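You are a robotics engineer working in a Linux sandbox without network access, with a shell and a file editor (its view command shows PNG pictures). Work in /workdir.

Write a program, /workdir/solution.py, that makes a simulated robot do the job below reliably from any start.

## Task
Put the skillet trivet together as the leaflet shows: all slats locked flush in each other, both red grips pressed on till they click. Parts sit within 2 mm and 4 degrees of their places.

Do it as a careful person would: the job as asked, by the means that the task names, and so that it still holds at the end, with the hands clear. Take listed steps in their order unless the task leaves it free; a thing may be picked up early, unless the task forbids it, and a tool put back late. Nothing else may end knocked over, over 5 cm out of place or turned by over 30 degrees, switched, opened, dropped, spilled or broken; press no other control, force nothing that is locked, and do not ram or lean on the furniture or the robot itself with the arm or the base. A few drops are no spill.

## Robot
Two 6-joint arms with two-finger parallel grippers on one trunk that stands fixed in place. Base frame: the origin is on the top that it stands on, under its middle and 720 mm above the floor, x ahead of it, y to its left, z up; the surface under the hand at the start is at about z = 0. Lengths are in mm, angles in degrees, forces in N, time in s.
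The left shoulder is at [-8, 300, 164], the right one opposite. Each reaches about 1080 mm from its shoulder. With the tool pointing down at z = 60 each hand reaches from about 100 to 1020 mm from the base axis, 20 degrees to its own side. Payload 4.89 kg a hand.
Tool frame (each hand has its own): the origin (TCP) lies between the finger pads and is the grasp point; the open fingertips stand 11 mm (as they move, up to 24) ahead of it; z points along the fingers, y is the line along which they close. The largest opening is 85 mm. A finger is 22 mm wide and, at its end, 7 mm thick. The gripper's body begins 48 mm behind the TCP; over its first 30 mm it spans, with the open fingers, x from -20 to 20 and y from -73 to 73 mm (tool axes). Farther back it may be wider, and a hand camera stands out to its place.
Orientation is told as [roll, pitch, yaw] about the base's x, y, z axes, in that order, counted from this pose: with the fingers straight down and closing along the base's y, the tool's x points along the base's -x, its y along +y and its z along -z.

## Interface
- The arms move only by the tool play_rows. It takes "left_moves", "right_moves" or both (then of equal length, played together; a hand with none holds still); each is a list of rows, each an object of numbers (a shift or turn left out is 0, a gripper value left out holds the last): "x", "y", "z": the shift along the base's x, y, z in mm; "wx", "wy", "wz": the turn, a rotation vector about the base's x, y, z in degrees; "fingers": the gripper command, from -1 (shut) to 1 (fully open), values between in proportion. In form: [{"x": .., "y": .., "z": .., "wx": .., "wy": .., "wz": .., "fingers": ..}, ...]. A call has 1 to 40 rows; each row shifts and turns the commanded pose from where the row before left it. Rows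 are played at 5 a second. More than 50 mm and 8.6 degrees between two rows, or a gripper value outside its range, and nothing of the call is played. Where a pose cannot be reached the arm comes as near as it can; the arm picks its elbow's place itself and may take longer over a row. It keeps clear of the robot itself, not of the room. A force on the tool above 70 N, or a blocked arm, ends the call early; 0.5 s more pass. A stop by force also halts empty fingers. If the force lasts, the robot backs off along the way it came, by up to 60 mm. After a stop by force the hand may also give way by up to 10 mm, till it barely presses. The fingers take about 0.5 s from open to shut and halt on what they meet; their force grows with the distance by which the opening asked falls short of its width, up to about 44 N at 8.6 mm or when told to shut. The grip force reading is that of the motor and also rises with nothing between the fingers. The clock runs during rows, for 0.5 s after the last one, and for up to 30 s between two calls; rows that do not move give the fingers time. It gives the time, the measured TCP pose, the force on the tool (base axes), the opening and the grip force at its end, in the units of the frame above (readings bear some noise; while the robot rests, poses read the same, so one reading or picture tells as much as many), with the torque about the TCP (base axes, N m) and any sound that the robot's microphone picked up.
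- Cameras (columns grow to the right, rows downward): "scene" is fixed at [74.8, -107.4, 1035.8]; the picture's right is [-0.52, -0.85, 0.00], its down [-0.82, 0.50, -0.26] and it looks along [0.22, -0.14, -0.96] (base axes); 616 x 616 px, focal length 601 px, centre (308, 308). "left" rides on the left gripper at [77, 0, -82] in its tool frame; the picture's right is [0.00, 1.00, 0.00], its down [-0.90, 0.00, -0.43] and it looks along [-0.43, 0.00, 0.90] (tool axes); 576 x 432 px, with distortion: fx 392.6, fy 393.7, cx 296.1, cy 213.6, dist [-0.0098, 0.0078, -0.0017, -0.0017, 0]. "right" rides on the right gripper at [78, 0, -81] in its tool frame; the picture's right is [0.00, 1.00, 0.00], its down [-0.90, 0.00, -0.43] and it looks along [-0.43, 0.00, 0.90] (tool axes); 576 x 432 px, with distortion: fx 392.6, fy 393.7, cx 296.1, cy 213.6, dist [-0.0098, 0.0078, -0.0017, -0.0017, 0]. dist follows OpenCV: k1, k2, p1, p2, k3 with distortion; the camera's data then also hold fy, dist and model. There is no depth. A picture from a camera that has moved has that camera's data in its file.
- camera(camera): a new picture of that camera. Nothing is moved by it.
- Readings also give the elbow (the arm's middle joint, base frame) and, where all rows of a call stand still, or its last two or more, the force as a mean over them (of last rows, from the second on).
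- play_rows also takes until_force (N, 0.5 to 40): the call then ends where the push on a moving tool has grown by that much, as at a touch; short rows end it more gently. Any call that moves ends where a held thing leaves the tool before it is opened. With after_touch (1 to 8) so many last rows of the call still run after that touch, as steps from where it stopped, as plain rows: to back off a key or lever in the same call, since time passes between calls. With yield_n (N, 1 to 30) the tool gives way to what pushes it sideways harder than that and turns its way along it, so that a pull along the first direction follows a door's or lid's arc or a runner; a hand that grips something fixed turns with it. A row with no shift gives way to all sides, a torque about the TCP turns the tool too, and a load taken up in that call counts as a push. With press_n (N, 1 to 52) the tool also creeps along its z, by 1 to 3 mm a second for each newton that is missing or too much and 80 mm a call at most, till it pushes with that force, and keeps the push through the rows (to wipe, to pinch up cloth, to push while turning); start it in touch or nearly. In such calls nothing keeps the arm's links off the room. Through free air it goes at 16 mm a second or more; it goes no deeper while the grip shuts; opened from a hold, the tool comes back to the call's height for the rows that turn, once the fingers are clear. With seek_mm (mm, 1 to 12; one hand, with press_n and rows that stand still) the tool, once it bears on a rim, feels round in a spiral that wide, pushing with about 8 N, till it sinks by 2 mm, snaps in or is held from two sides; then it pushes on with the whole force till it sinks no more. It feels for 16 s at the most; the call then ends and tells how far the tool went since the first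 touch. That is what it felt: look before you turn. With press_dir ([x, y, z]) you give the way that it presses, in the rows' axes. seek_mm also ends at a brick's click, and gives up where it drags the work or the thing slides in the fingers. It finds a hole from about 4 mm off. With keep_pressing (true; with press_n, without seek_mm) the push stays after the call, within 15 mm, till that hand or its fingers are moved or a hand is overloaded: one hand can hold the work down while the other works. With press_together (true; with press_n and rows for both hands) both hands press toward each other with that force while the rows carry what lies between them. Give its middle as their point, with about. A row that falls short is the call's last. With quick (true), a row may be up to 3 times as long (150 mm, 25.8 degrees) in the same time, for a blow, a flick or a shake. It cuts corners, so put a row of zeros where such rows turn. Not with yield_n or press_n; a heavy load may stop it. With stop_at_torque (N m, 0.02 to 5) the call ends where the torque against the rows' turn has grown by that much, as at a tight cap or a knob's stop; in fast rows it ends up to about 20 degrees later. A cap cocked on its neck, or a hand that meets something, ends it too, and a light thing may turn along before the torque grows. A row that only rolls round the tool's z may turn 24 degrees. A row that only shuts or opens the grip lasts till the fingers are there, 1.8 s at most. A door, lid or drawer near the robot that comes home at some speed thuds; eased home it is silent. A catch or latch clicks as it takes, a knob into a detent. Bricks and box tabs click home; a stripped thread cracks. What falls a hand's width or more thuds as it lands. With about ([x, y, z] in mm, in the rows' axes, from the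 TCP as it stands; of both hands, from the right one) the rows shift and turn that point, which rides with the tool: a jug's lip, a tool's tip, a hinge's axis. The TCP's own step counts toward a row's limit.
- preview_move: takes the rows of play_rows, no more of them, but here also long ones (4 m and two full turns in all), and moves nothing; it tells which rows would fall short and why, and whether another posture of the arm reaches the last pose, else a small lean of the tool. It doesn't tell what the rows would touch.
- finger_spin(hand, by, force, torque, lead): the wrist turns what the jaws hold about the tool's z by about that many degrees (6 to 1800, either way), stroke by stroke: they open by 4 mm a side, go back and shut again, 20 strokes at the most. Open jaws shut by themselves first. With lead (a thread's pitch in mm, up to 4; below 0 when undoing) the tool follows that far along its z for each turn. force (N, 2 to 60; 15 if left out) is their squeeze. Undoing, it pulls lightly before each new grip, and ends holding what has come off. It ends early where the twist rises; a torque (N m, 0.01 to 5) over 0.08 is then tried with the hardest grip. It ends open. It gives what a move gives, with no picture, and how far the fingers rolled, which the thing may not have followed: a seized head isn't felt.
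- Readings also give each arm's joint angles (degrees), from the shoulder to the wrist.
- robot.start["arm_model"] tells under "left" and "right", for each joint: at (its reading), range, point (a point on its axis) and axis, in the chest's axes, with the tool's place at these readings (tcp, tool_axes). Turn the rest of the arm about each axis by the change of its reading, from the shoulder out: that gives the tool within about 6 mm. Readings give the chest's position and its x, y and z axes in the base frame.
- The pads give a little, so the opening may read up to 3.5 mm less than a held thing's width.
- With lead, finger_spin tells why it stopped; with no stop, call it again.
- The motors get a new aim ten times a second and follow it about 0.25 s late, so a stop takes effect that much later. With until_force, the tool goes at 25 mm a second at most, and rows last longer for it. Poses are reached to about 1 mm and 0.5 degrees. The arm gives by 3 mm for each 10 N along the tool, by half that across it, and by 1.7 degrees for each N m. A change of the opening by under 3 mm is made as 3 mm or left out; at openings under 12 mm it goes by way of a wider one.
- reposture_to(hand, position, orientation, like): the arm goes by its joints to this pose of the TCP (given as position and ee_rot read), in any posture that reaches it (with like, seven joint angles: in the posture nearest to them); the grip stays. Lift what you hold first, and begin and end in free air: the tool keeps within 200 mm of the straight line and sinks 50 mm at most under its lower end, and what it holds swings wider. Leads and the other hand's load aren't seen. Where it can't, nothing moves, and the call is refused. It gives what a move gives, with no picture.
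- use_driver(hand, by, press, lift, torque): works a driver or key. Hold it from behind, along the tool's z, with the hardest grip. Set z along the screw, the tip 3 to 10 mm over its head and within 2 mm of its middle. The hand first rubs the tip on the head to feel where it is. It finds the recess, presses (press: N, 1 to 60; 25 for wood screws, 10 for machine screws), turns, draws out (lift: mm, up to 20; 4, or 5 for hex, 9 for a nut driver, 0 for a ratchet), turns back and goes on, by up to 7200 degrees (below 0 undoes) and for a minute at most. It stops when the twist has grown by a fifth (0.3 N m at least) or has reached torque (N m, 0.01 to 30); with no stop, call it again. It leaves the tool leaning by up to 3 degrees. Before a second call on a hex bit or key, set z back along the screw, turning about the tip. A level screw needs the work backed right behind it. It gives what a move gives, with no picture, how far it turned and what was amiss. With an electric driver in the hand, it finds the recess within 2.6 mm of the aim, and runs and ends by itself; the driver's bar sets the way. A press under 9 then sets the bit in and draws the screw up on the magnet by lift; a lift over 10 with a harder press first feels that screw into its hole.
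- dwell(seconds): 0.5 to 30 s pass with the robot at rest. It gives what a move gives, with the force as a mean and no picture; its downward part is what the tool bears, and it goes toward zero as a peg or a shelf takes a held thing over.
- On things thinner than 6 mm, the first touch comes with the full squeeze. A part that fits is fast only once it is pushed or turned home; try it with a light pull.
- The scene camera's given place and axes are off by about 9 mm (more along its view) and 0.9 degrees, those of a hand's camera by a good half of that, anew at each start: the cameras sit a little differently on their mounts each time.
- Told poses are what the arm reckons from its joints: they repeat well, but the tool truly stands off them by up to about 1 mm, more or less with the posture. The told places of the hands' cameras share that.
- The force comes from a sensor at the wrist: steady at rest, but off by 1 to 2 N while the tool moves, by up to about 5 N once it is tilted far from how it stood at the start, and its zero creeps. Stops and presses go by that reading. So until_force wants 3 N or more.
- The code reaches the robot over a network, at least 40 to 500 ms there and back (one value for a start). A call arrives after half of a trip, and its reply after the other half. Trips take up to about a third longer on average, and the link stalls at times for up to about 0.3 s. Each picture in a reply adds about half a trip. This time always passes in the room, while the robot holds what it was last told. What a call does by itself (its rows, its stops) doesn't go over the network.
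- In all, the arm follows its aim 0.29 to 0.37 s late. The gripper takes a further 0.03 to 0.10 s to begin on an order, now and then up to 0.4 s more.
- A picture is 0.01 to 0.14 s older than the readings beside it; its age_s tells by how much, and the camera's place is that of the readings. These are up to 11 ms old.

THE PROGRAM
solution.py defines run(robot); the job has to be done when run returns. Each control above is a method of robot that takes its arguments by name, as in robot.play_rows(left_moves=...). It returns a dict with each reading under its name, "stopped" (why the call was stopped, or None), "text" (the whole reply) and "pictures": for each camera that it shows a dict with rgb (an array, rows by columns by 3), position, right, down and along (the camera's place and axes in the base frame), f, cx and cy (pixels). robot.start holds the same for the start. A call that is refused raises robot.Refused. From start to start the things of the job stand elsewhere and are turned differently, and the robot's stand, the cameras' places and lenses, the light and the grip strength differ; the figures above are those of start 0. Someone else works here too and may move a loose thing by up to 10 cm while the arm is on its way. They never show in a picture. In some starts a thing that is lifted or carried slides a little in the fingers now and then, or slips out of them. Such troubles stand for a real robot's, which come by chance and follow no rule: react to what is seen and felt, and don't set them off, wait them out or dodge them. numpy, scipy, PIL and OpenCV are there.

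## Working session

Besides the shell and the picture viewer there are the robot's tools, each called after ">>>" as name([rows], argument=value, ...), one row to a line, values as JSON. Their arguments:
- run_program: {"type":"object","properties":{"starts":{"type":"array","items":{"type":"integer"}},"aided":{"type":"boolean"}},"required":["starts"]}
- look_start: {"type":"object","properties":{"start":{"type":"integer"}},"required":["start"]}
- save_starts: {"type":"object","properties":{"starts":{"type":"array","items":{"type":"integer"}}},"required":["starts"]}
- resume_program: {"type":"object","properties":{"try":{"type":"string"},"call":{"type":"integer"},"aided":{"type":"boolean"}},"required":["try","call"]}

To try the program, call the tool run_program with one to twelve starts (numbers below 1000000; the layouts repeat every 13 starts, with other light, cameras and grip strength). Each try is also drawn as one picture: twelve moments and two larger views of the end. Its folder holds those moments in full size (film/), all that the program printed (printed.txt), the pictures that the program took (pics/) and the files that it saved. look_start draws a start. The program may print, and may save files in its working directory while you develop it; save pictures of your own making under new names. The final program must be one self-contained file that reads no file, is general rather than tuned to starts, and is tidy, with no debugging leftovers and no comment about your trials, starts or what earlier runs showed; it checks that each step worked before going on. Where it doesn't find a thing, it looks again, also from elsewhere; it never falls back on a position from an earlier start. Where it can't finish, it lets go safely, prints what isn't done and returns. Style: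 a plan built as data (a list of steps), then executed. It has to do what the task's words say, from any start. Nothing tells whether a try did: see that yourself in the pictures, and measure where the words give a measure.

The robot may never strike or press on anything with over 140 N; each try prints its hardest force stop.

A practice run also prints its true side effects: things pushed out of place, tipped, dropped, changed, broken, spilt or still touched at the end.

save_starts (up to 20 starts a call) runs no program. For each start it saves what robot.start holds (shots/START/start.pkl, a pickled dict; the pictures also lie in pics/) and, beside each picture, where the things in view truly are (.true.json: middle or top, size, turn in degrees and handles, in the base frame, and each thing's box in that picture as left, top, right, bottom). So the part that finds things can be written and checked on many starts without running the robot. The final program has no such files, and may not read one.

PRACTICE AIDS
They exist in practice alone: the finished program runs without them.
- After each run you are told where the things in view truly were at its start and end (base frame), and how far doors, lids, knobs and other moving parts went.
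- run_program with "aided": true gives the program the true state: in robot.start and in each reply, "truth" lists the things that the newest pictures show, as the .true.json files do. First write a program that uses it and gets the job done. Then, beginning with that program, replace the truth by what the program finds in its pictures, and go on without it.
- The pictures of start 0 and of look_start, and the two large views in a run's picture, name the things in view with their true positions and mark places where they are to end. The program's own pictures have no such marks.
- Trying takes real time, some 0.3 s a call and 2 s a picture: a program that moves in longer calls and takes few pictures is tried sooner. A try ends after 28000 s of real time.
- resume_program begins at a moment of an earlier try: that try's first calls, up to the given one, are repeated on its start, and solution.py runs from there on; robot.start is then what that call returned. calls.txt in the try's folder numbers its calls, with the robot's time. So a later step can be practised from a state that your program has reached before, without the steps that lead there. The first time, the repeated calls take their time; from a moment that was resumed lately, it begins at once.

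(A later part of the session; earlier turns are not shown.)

>>> run_program(starts=[4], aided=true)

```text
start 4: the program ran to its end; ended at 42 s after 29 calls; force stops 0; side effects: none; picture: runs/003_start4/film.png
truly, at the start (base frame, mm): trivet plate middle [267.0, -60.0, 10.0], turned -90.0 degrees; short pale slat middle [151.0, 193.0, 11.0], turned -66.0 degrees; short dark slat middle [272.0, -317.0, 11.0], turned -91.0 degrees; long pale slat middle [227.0, -343.0, 11.0], turned -85.0 degrees; long dark slat middle [29.0, 190.0, 11.0], turned 129.0 degrees; long pale slat middle [286.0, 271.0, 11.0], turned -87.0 degrees; long dark slat middle [190.0, -354.0, 11.0], turned -90.0 degrees; long pale slat middle [319.0, -358.0, 11.0], turned -93.0 degrees; long dark slat middle [319.0, 234.0, 11.0], turned -90.0 degrees; long pale slat middle [362.0, 234.0, 11.0], turned -90.0 degrees; long dark slat middle [363.0, -372.0, 11.0], turned -93.0 degrees; short pale slat middle [52.0, -170.0, 11.0], turned 28.0 degrees; short dark slat middle [231.0, 281.0, 11.0], turned -85.0 degrees; trivet grip middle [493.0, 292.0, 10.0], turned 26.0 degrees; trivet grip middle [450.0, -322.0, 10.0], turned 156.0 degrees; leaflet middle [559.0, -6.0, 133.0], turned -90.0 degrees
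truly, at the end (base frame, mm): trivet plate middle [311.0, -60.0, 10.0], turned -92.0 degrees; short pale slat middle [151.0, 193.0, 11.0], turned -66.0 degrees; short dark slat middle [272.0, -317.0, 11.0], turned -91.0 degrees; long pale slat middle [227.0, -343.0, 11.0], turned -85.0 degrees; long dark slat middle [29.0, 190.0, 11.0], turned 129.0 degrees; long pale slat middle [286.0, 271.0, 11.0], turned -87.0 degrees; long dark slat middle [190.0, -354.0, 11.0], turned -90.0 degrees; long pale slat middle [319.0, -358.0, 11.0], turned -93.0 degrees; long dark slat middle [319.0, 234.0, 11.0], turned -90.0 degrees; long pale slat middle [362.0, 234.0, 11.0], turned -90.0 degrees; long dark slat middle [363.0, -372.0, 11.0], turned -93.0 degrees; short pale slat middle [52.0, -170.0, 11.0], turned 28.0 degrees; short dark slat middle [231.0, 281.0, 11.0], turned -85.0 degrees; trivet grip middle [493.0, 292.0, 10.0], turned 26.0 degrees; leaflet middle [559.0, -6.0, 133.0], turned -90.0 degrees; pillar middle [377.0, 420.0, 75.0], turned -90.0 degrees
'foot_top_z': [0.0, 22.0]}, {'name': 'long dark slat', 'centre': [319.0, 234.0, 11.0], 'size': [212.0, 12.0, 22.0], 'yaw': -90.0, 'tilt': 0, 'foot_top_z': [0.0, 22.0]}, {'name': 'long pale slat', 'centre': [362.0, 234.0, 11.0], 'size': [212.0, 12.0, 22.0], 'yaw': -90.0, 'tilt': 0, 'foot_top_z': [0.0, 22.0]}, {'name': 'long dark slat', 'centre': [363.0, -372.0, 11.0], 'size': [212.0, 12.0, 22.0], 'yaw': -93.0, 'tilt': 0, 'foot_top_z': [0.0, 22.0]}, {'name': 'short pale slat', 'centre': [52.0, -170.0, 11.0], 'size': [148.0, 12.0, 22.0], 'yaw': 28.0, 'tilt': 0, 'foot_top_z': [0.0, 22.0]}, {'name': 'short dark slat', 'centre': [231.0, 281.0, 11.0], 'size': [148.0, 12.0, 22.0], 'yaw': -85.0, 'tilt': 0, 'foot_top_z': [0.0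, 22.0]}, {'name': 'trivet grip', 'centre': [493.0, 292.0, 10.0], 'size': [22.0, 80.0, 20.0], 'yaw': 26.0, 'tilt': 0, 'foot_top_z': [0.0, 20.0]}, {'name': 'trivet grip', 'centre': [450.0, -322.0, 10.0], 'size': [22.0, 80.0, 20.0], 'yaw': 156.0, 'tilt': 0, 'foot_top_z': [0.0, 20.0]}, {'name': 'leaflet', 'centre': [559.0, -6.0, 133.0], 'size': [420.0, 193.0, 265.0], 'yaw': -90.0, 'tilt': 0, 'foot_top_z': [0.0, 265.0]}]
clock: 1.3
left_position: [572.9, 175.3, 330.3]
left_ee_rot: [0.0, 0.0, 0.0]
left_ft_force: [-0.4, 0.0, 0.0]
left_ft_torque: [0.01, -0.04, 0.01]
left_finger_gap: 85.0
left_gripper_force: 0.1
left_joint angles: [11.9, 8.2, 0.0, 83.6, 91.8, 90.0, 11.8]
left_elbow: [118.1, 401.1, 585.1]
right_position: [399.8, -299.9, 299.6]
right_ee_rot: [0.1, -0.2, 0.0]
right_ft_force: [0.8, 0.2, 0.2]
right_ft_torque: [-0.01, 0.12, 0.01]
right_finger_gap: 85.0
right_gripper_force: 0.1
right_joint angles: [-2.5, -21.8, 0.0, 114.4, 92.7, 89.9, -2.5]
right_elbow: [-98.2, -406.0, 559.1]
right joints allow a turn about the tool's z of: [170.0, -170.0]
chest position: [0.1, 0.1, 163.9]
chest axes: [[1.0, 0.0, 0.0], [0.0, 1.0, 0.0], [0.0, 0.0, 1.0]]
dict_keys(['stopped', 'text', 'clock', 'left_position', 'left_ee_rot', 'left_ft_force', 'left_ft_torque', 'left_finger_gap', 'left_gripper_force', 'left_joint angles', 'left_elbow', 'right_position', 'right_ee_rot', 'right_ft_force', 'right_ft_torque', 'right_finger_gap', 'right_gripper_force', 'right_joint angles', 'right_elbow', "right joints allow a turn about the tool's z of", 'chest position', 'chest axes', 'truth', 'pictures']) dict_keys([])
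taken dict_keys(['stopped', 'text', 'taken', 'truth', 'pictures'])
STOP stopped in row 7 (right hand): the arm was blocked; the commanded pose is now the measured one
```

```bash
cd /workdir/runs/003_start4; ls . pics film; head -c 400 printed.txt; echo; cat calls.txt | cut -c1-220
```

```text
.:
calls.txt
film
film.png
log.pkl
pics
printed.txt
solution.py

film:
00_0s.png
01_7s.png
02_7s.png
03_15s.png
04_22s.png
05_27s.png
06_27s.png
07_33s.png
08_39s.png
09_42s.png
10_42s.png
11_42s.png

pics:
000_left.json
000_left.png
000_right.json
000_right.png
000_scene.json
000_scene.png
002_right.json
002_right.png
004_right.json
004_right.png
007_right.json
007_right.png
009_right.json
009_right.png
012_right.json
012_right.png
014_right.json
014_right.png
017_right.json
017_right.png
019_right.json
019_right.png
022_right.json
022_right.png
024_right.json
024_right.png
027_right.json
027_right.png
029_right.json
029_right.png
031_right.json
031_right.png
034_right.json
034_right.png
035_scene.json
035_scene.png
/workdir/runs/003_start4 ['.link', 'solution.py', 'printed.txt', 'pics'] True 2
[{'name': 'trivet plate', 'centre': [267.0, -60.0, 10.0], 'size': [316.0, 260.0, 19.0], 'yaw': -90.0, 'tilt': 0, 'foot_top_z': [0.0, 19.0]}, {'name': 'short pale slat', 'centre': [151.0, 193.0, 11.0], 'size': [148.0, 12.0, 22.0], 'yaw': -66.0, 'tilt': 0, 'foot_top_z': [0.0, 22.0]}, {'name': 'short dark slat', 'centre':
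1 1.3 s play_rows
2 1.7 s camera
3 4.6 s play_rows
4 5.0 s camera
5 6.7 s play_rows
6 7.1 s camera
7 10.6 s play_rows
8 11.1 s camera
9 14.5 s play_rows
10 15.0 s camera
11 18.4 s play_rows
12 18.9 s camera
13 22.4 s play_rows
14 22.8 s camera
15 25.3 s play_rows
16 25.7 s camera
17 27.4 s play_rows
18 27.9 s camera
19 29.5 s play_rows
20 30.0 s camera
21 33.3 s play_rows
22 33.8 s camera
23 35.9 s play_rows
24 36.3 s camera
25 38.2 s play_rows
26 38.6 s camera
27 40.9 s play_rows
28 41.3 s camera
29 42.0 s camera
```

View /workdir/runs/003_start4/film.png

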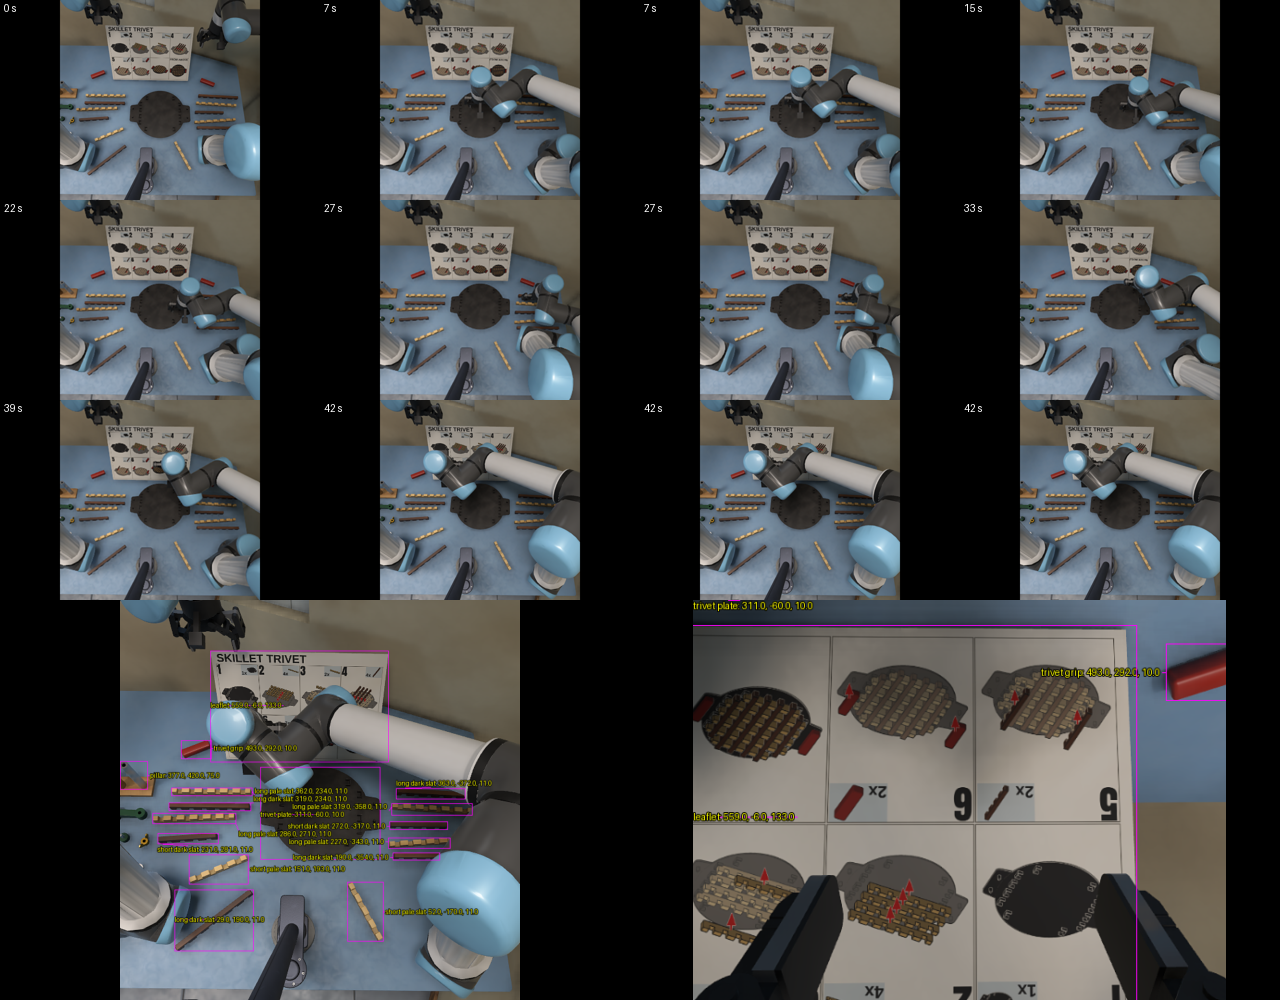

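```bash
cd /workdir; cat > dev/mont.py <<'EOF'
import sys,cv2,numpy as np
out=sys.argv[1]; cols=int(sys.argv[2]); sc=float(sys.argv[3]); fs=sys.argv[4:]
ims=[]
for f in fs:
    im=cv2.imread(f); im=cv2.resize(im,None,fx=sc,fy=sc,interpolation=cv2.INTER_CUBIC if sc>1 else cv2.INTER_AREA)
    cv2.putText(im,f.split('/')[-1],(3,14),0,0.45,(0,255,255),1); ims.append(im)
H=max(i.shape[0] for i in ims);W=max(i.shape[1] for i in ims)
ims=[cv2.copyMakeBorder(i,0,H-i.shape[0],0,W-i.shape[1],0) for i in ims]
while len(ims)%cols: ims.append(np.zeros_like(ims[0]))
cv2.imwrite(out,np.vstack([np.hstack(ims[i:i+cols]) for i in range(0,len(ims),cols)]))
EOF
P=runs/003_start4/pics; python3 dev/mont.py pics/a.png 3 1 $P/0{04,07,09,12,14,17,19,22,24}_right.png; python3 dev/mont.py pics/b.png 2 1.5 $P/0{27,29,31,34}_right.png
python3 -c "
import pickle
for n,c,r in pickle.load(open('runs/003_start4/log.pkl','rb')):
    p=r['pictures'][c]; print(p['position'],p['along'],[ (t['centre'],t['yaw']) for t in r['truth'] if 'plate' in t['name']])
"
```

```text
[ 323.8 -300.   381.1] [ 4.303e-01 -4.000e-04 -9.026e-01] [([267.0, -60.0, 10.0], -90.0)]
[204.  -59.9 281.8] [ 0.4302  0.     -0.9027] [([267.0, -60.0, 10.0], -90.0)]
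[193.6 -59.9 201.8] [ 0.4305 -0.     -0.9026] [([267.0, -60.0, 10.0], -90.0)]
[ 270.9 -136.5  200.5] [-0.0041  0.427  -0.9043] [([267.0, -60.0, 10.0], -90.0)]
[ 194.8 -129.8  131.6] [ 0.4256 -0.0024 -0.9049] [([311.0, -60.0, 10.0], -92.0)]
[269.4 -93.2 131.7] [ 0.0015 -0.4306 -0.9026] [([311.0, -60.0, 10.0], -92.0)]
[ 193.5 -170.1  131.2] [ 0.4347  0.0029 -0.9006] [([311.0, -60.0, 10.0], -92.0)]
[ 253.5 -340.4  130.8] [ 0.4341 -0.0014 -0.9009] [([311.0, -60.0, 10.0], -92.0)]
[ 242.  -340.2  118.4] [ 0.5664  0.0027 -0.8241] [([311.0, -60.0, 10.0], -92.0)]
[ 323.4 -319.7  151.7] [ 0.4322 -0.0043 -0.9017] [([311.0, -60.0, 10.0], -92.0)]
[ 251.8 -147.1  233.5] [ 0.7369 -0.0124 -0.6759] [([311.0, -60.0, 10.0], -92.0)]
[293.2 -10.5 232.5] [ 0.8233  0.0045 -0.5677] [([311.0, -60.0, 10.0], -92.0)]
[323.  -99.5 251.6] [ 0.8289 -0.0044 -0.5593] [([311.0, -60.0, 10.0], -92.0)]
[323.1  90.  251.9] [ 0.8243  0.0014 -0.5661] [([311.0, -60.0, 10.0], -92.0)]
[ -68.6  -55.8 1031.6] [ 0.3765  0.0104 -0.9263] [([311.0, -60.0, 10.0], -92.0)]
```

View /workdir/pics/a.png

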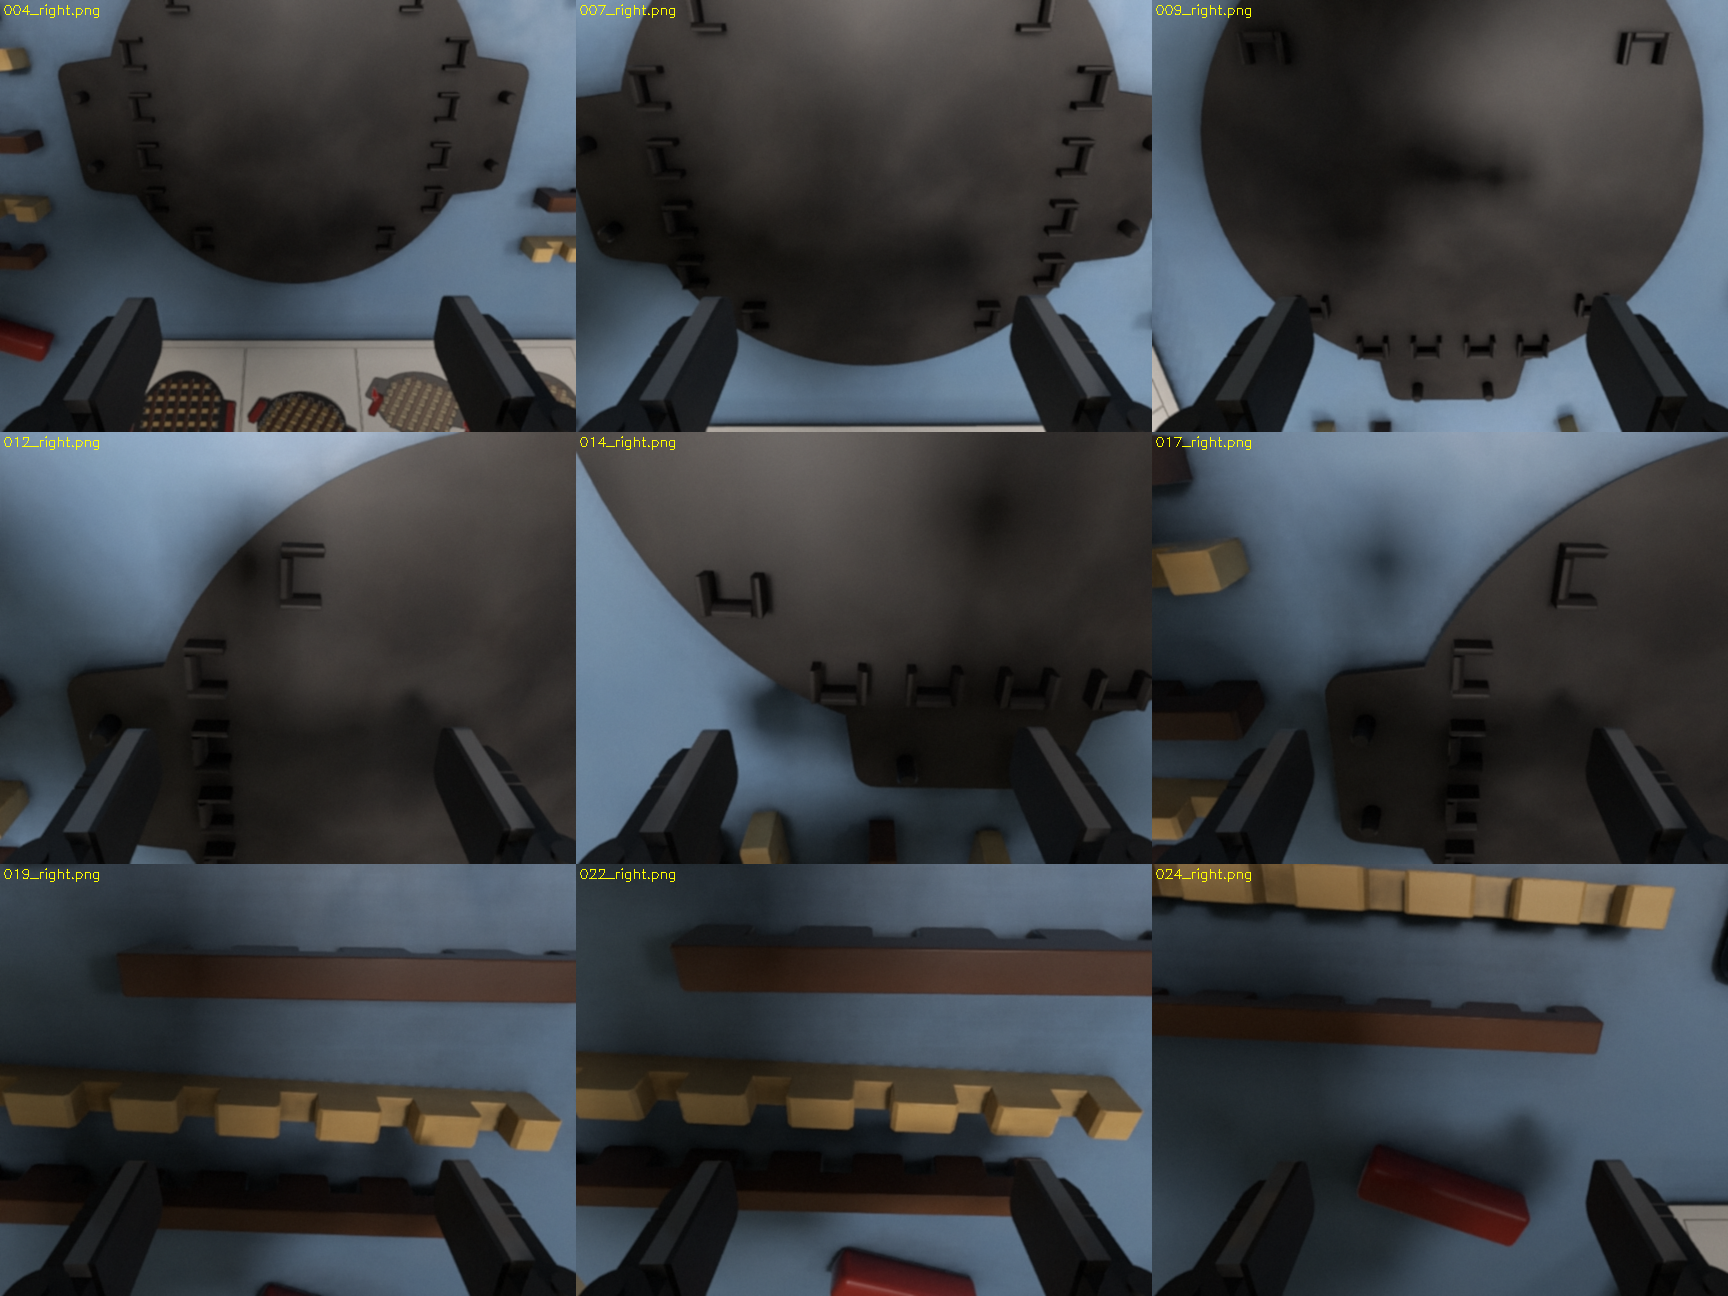

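View /workdir/pics/b.png

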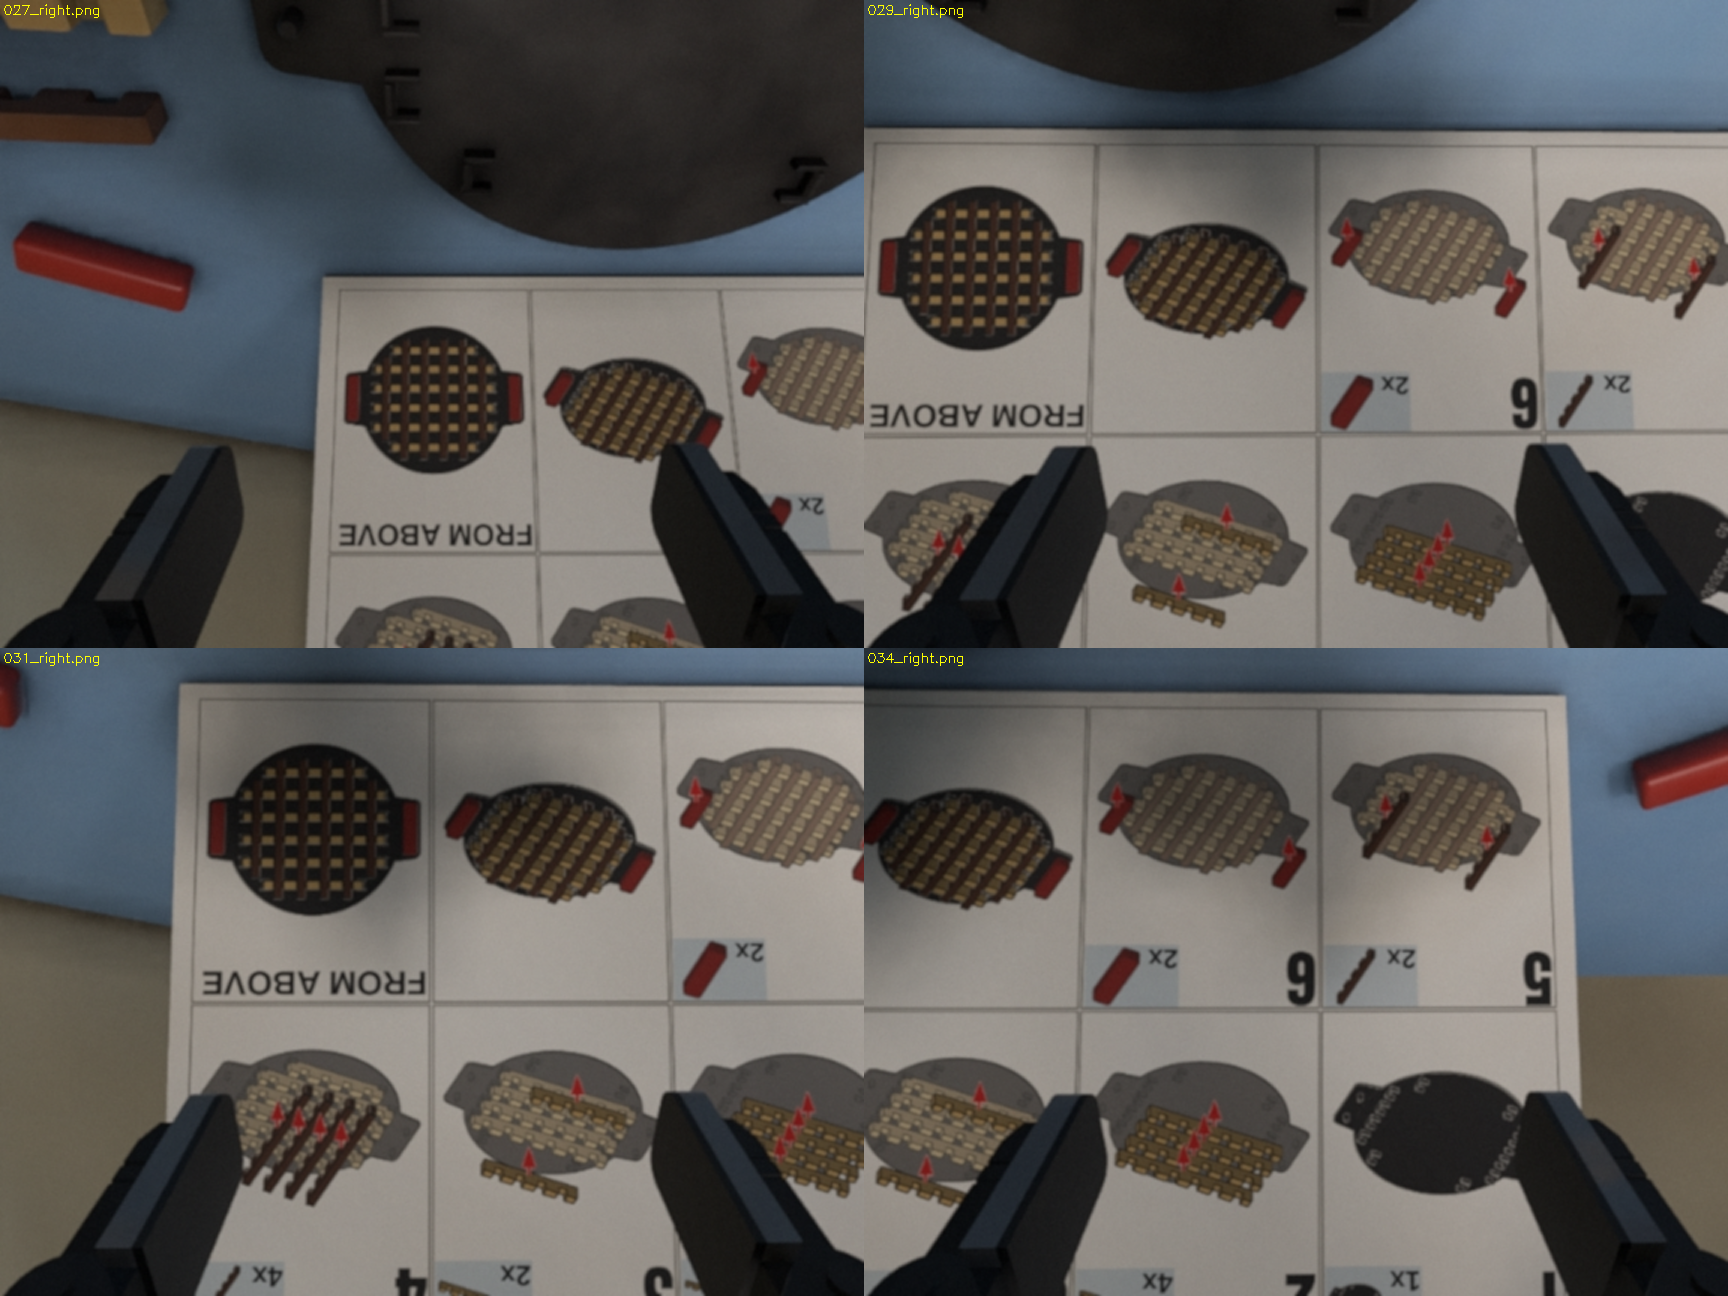

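```bash
cd /workdir; cat > dev/crop.py <<'EOF'
import sys,cv2,numpy as np
# out scale gamma  file:x0,y0,x1,y1 ...
out=sys.argv[1]; sc=float(sys.argv[2]); g=float(sys.argv[3]); cols=int(sys.argv[4]); ims=[]
for a in sys.argv[5:]:
    f,b=a.split(':'); x0,y0,x1,y1=map(int,b.split(','))
    im=cv2.imread(f)[y0:y1,x0:x1].astype(np.float32)/255
    im=cv2.resize(im,None,fx=sc,fy=sc,interpolation=cv2.INTER_CUBIC).clip(0,1)
    im=(im/np.percentile(im,99.5)).clip(0,1)**g
    ims.append((im*255).astype(np.uint8))
H=max(i.shape[0] for i in ims);W=max(i.shape[1] for i in ims)
ims=[cv2.copyMakeBorder(i,0,H-i.shape[0],0,W-i.shape[1],0) for i in ims]
while len(ims)%cols: ims.append(np.zeros_like(ims[0]))
cv2.imwrite(out,np.vstack([np.hstack(ims[i:i+cols]) for i in range(0,len(ims),cols)]))
EOF
P=runs/003_start4/pics; python3 dev/crop.py pics/a.png 5 0.7 2 $P/012_right.png:240,90,380,190 $P/014_right.png:90,115,230,215 $P/014_right.png:250,215,390,365 $P/019_right.png:420,195,570,305
```

```text
(no output)
```

View /workdir/pics/a.png

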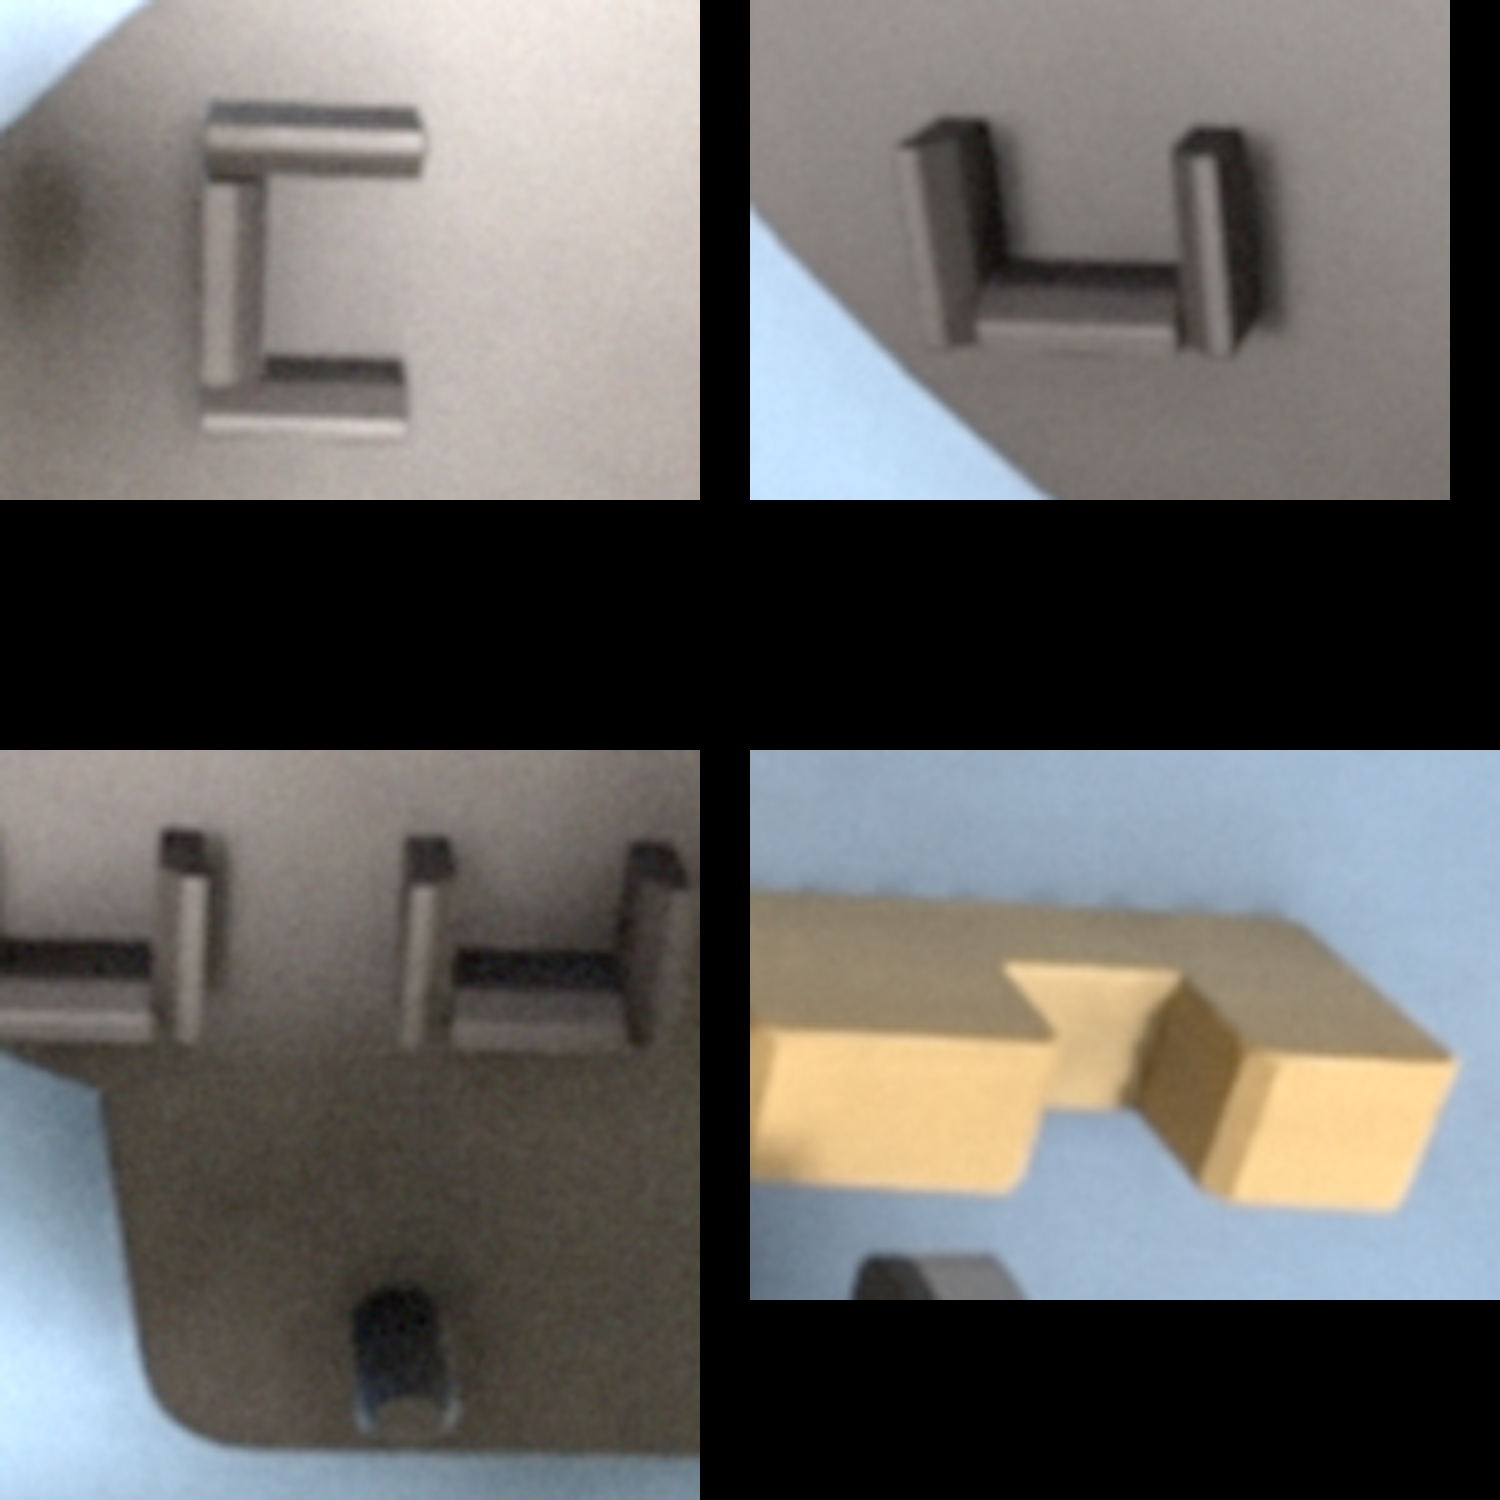

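```bash
cd /workdir && cat > dev/base.py <<'EOF'
import numpy as np, cv2, pickle, os, sys, time
from scipy.spatial.transform import Rotation as Rot
np.set_printoptions(precision=2,suppress=True,linewidth=160)
R0=np.diag([-1.,1,-1])
def rpy(r,p,y): return Rot.from_euler('xyz',[r,p,y],degrees=True).as_matrix()@R0
class Bot:
    def __init__(s,robot):
        s.r=robot; s.last=robot.start; s.n=0; s.log=[]
        s.cmd={h:s.pose(h) for h in ('left','right')}
    def pose(s,h):
        return np.array(s.last[h+'_position'],float), rpy(*s.last[h+'_ee_rot'])
    def err(s,h):
        p,R=s.pose(h); q,Q=s.cmd[h]
        return np.r_[p-q,Rot.from_matrix(R@Q.T).as_rotvec(degrees=True)]
    def rows(s,h,p,R=None,step=45,astep=8.3):
        p0,Ra=s.cmd[h]
        R=Ra if R is None else R
        d=np.array(p,float)-p0; w=Rot.from_matrix(R@Ra.T).as_rotvec(degrees=True)
        n=int(max(1,np.ceil(np.linalg.norm(d)/step),np.ceil(np.linalg.norm(w)/astep)))
        row=dict(zip(['x','y','z','wx','wy','wz'],[float(v) for v in np.r_[d,w]/n]))
        return [dict(row) for _ in range(n)],R
    def goto(s,h,p,R=None,step=45,astep=8.3,fingers=None,still=0,say=True,**kw):
        rows,R=s.rows(h,p,R,step,astep)
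        if fingers is not None: rows[0]['fingers']=fingers
        rows+=[{'x':0} for _ in range(still)]
        s.last=s.r.play_rows(**{h+'_moves':rows},**kw)
        s.cmd[h]=(np.array(p,float),R)
        if say: print(s.last['clock'],h,np.array(p),'err',s.err(h),'F',s.last[h+'_ft_force'],'gap',s.last[h+'_finger_gap'],s.last['stopped'] or '',s.extra())
        if s.last['stopped']: s.cmd[h]=s.pose(h)
        return s.last
    def extra(s):
        return [l for l in s.last['text'].split('\n') if not l.startswith(('left_','right_','clock','chest','left joints','right joints'))]
    def grip(s,h,gap,still=2):
        s.last=s.r.play_rows(**{h+'_moves':[{'fingers':gap/42.5-1}]+[{'x':0}]*still})
        print(s.last['clock'],'grip',gap,s.last[h+'_finger_gap'],s.last[h+'_gripper_force'],s.last[h+'_ft_force'],s.extra())
    def shot(s,cam,name=None):
        r=s.r.camera(camera=cam)
        s.log.append((name,cam,{k:v for k,v in r.items()},{k:v for k,v in s.last.items() if k!='pictures'}))
        return r
    def truth(s,name):
        return [t for t in s.r.camera(camera='scene')['truth'] if name in t['name']]
    def save(s):
        pickle.dump(s.log,open('log.pkl','wb'))
EOF
cat > dev/e2.py <<'EOF'
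def run(robot):
    b=Bot(robot)
    h='right'
    b.goto(h,[400,-300,300],rpy(0,0,0))
    for i in range(2):
        b.last=robot.dwell(seconds=0.5); print(b.err(h))
    b.goto(h,[270,-60,50],rpy(0,0,0))
    for i in range(2):
        b.last=robot.dwell(seconds=0.5); print(b.err(h))
    for d in ([0.3,0,0],[0.6,0,0],[1.2,0,0],[1.2,0.3,0],[1.2,0.6,0],[1.2,1.2,0],[0,0,0],[0,0,-5],[0,0,-10],[0,0,0]):
        b.goto(h,np.array([270,-60,50])+d,rpy(0,0,0))
    for a in (0.2,0.4,0.8,0):
        b.goto(h,[270,-60,50],rpy(0,0,a))
    for a in (0.2,0.4,0.8,0):
        b.goto(h,[270,-60,50],rpy(0,a,0))
    c=np.array([311,-60,0])
    for yaw,z,back in [(0,250,-20),(0,150,30),(45,150,30),(90,150,30),(90,250,-20),(135,200,0),(90,100,60),(0,100,60),(-45,150,30),(-90,150,30),(-90,250,-20),(-135,200,0),(-90,60,80),(0,60,80)]:
        u=np.array([np.cos(np.radians(yaw)),np.sin(np.radians(yaw)),0])
        b.goto(h,c+u*(back-20)+[0,0,z],rpy(0,0,yaw),still=1); b.shot(h,'cal')
    for pitch in (25,-20):
        b.goto(h,c+[0,0,150],rpy(0,pitch,0),still=1); b.shot(h,'cal')
    for roll in (25,-25):
        b.goto(h,c+[0,0,150],rpy(roll,0,0),still=1); b.shot(h,'cal')
    b.goto(h,[330,-340,150],rpy(0,0,0))
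    for tgt,yaw in [([69,-560,20],177),([69,-560,20],-3),([20,-560,20],-3),([120,-562,20],-3),([53,-571,20],32),([-25,-608,20],60),([102,-629,20],-23),([125,-588,20],-18),([96,-200,20],-69),([12,-212,20],-87),([29,190,20],-51),([540,277,20],21),([190,-354,20],90),([190,-354,20],-90)]:
        rows=[{'z':50}]
        d=np.array(tgt)-[330,-340,200]
        rows+=[{'x':d[0]*1.,'y':d[1]*1.,'wz':yaw},{'z':d[2]*1.}]
        r=robot.preview_move(right_moves=rows)
        print(tgt,yaw,{k:v for k,v in r.items() if k not in('pictures','truth')})
    b.save()
EOF
cat dev/base.py dev/e2.py > solution.py
```

```text
(no output)
```

>>> run_program(starts=[4])

```text
start 4: the program ran to its end; ended at 99 s after 75 calls; force stops 0; side effects: none; picture: runs/004_start4/film.png
truly, at the start (base frame, mm): trivet plate middle [267.0, -60.0, 10.0], turned -90.0 degrees; short pale slat middle [151.0, 193.0, 11.0], turned -66.0 degrees; short dark slat middle [272.0, -317.0, 11.0], turned -91.0 degrees; long pale slat middle [227.0, -343.0, 11.0], turned -85.0 degrees; long dark slat middle [29.0, 190.0, 11.0], turned 129.0 degrees; long pale slat middle [286.0, 271.0, 11.0], turned -87.0 degrees; long dark slat middle [190.0, -354.0, 11.0], turned -90.0 degrees; long pale slat middle [319.0, -358.0, 11.0], turned -93.0 degrees; long dark slat middle [319.0, 234.0, 11.0], turned -90.0 degrees; long pale slat middle [362.0, 234.0, 11.0], turned -90.0 degrees; long dark slat middle [363.0, -372.0, 11.0], turned -93.0 degrees; short pale slat middle [52.0, -170.0, 11.0], turned 28.0 degrees; short dark slat middle [231.0, 281.0, 11.0], turned -85.0 degrees; trivet grip middle [493.0, 292.0, 10.0], turned 26.0 degrees; trivet grip middle [450.0, -322.0,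 10.0], turned 156.0 degrees; leaflet middle [559.0, -6.0, 133.0], turned -90.0 degrees
truly, at the end (base frame, mm): trivet plate middle [267.0, -60.0, 10.0], turned -90.0 degrees; short pale slat middle [151.0, 193.0, 11.0], turned -66.0 degrees; short dark slat middle [272.0, -317.0, 11.0], turned -91.0 degrees; long pale slat middle [227.0, -343.0, 11.0], turned -85.0 degrees; long dark slat middle [29.0, 190.0, 11.0], turned 129.0 degrees; long pale slat middle [286.0, 271.0, 11.0], turned -87.0 degrees; long dark slat middle [190.0, -354.0, 11.0], turned -90.0 degrees; long pale slat middle [319.0, -358.0, 11.0], turned -93.0 degrees; long dark slat middle [319.0, 234.0, 11.0], turned -90.0 degrees; long pale slat middle [362.0, 234.0, 11.0], turned -90.0 degrees; long dark slat middle [363.0, -372.0, 11.0], turned -93.0 degrees; short pale slat middle [52.0, -170.0, 11.0], turned 28.0 degrees; short dark slat middle [231.0, 281.0, 11.0], turned -85.0 degrees; trivet grip middle [493.0, 292.0, 10.0], turned 26.0 degrees; trivet grip middle [450.0, -322.0, 10.0], turned 156.0 degrees; leaflet middle [559.0, -6.0, 133.0], turned -90.0 degrees
all short: row 2, 3 (row 2: the arm would meet the robot's body; short by 173.0 mm and 44.0 degrees; no clear posture reaches the last pose from here; it does with the tool turned by [11.0, -10.0, 0.0] degrees about the base axes)", 'right hand would fall short': "row 2, 3 (row 2: the arm would meet the robot's body; short by 173.0 mm and 44.0 degrees; no clear posture reaches the last pose from here; it does with the tool turned by [11.0, -10.0, 0.0] degrees about the base axes)"}
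[29, 190, 20] -51 {'stopped': None, 'text': 'right hand would fall short: row 2, 3 (row 2: the arm would meet the other arm; short by 31.0 mm and 3.0 degrees; no clear posture reaches the last pose from here)', 'right hand would fall short': 'row 2, 3 (row 2: the arm would meet the other arm; short by 31.0 mm and 3.0 degrees; no clear posture reaches the last pose from here)'}
[540, 277, 20] 21 {'stopped': None, 'text': 'right hand would fall short: row 2, 3 (row 2: the arm would meet the other arm; short by 166.0 mm and 5.0 degrees; no clear posture reaches the last pose from here; it does with the tool turned by [6.0, 14.0, 0.0] degrees about the base axes)', 'right hand would fall short': 'row 2, 3 (row 2: the arm would meet the other arm; short by 166.0 mm and 5.0 degrees; no clear posture reaches the last pose from here; it does with the tool turned by [6.0, 14.0, 0.0] degrees about the base axes)'}
[190, -354, 20] 90 {'stopped': None, 'text': "right hand would fall short: row 2, 3 (row 2: the arm would meet the robot's body; short by 48.0 mm and 31.0 degrees; no clear posture reaches the last pose from here; it does with the tool turned by [-21.0, 21.0, 0.0] degrees about the base axes)", 'right hand would fall short': "row 2, 3 (row 2: the arm would meet the robot's body; short by 48.0 mm and 31.0 degrees; no clear posture reaches the last pose from here; it does with the tool turned by [-21.0, 21.0, 0.0] degrees about the base axes)"}
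[190, -354, 20] -90 {'stopped': None, 'text': "right hand would fall short: row 2, 3 (row 2: the arm would meet the robot's body; short by 36.0 mm and 22.0 degrees; no clear posture reaches the last pose from here; it does with the tool turned by [0.0, 30.0, 0.0] degrees about the base axes)", 'right hand would fall short': "row 2, 3 (row 2: the arm would meet the robot's body; short by 36.0 mm and 22.0 degrees; no clear posture reaches the last pose from here; it does with the tool turned by [0.0, 30.0, 0.0] degrees about the base axes)"}
```

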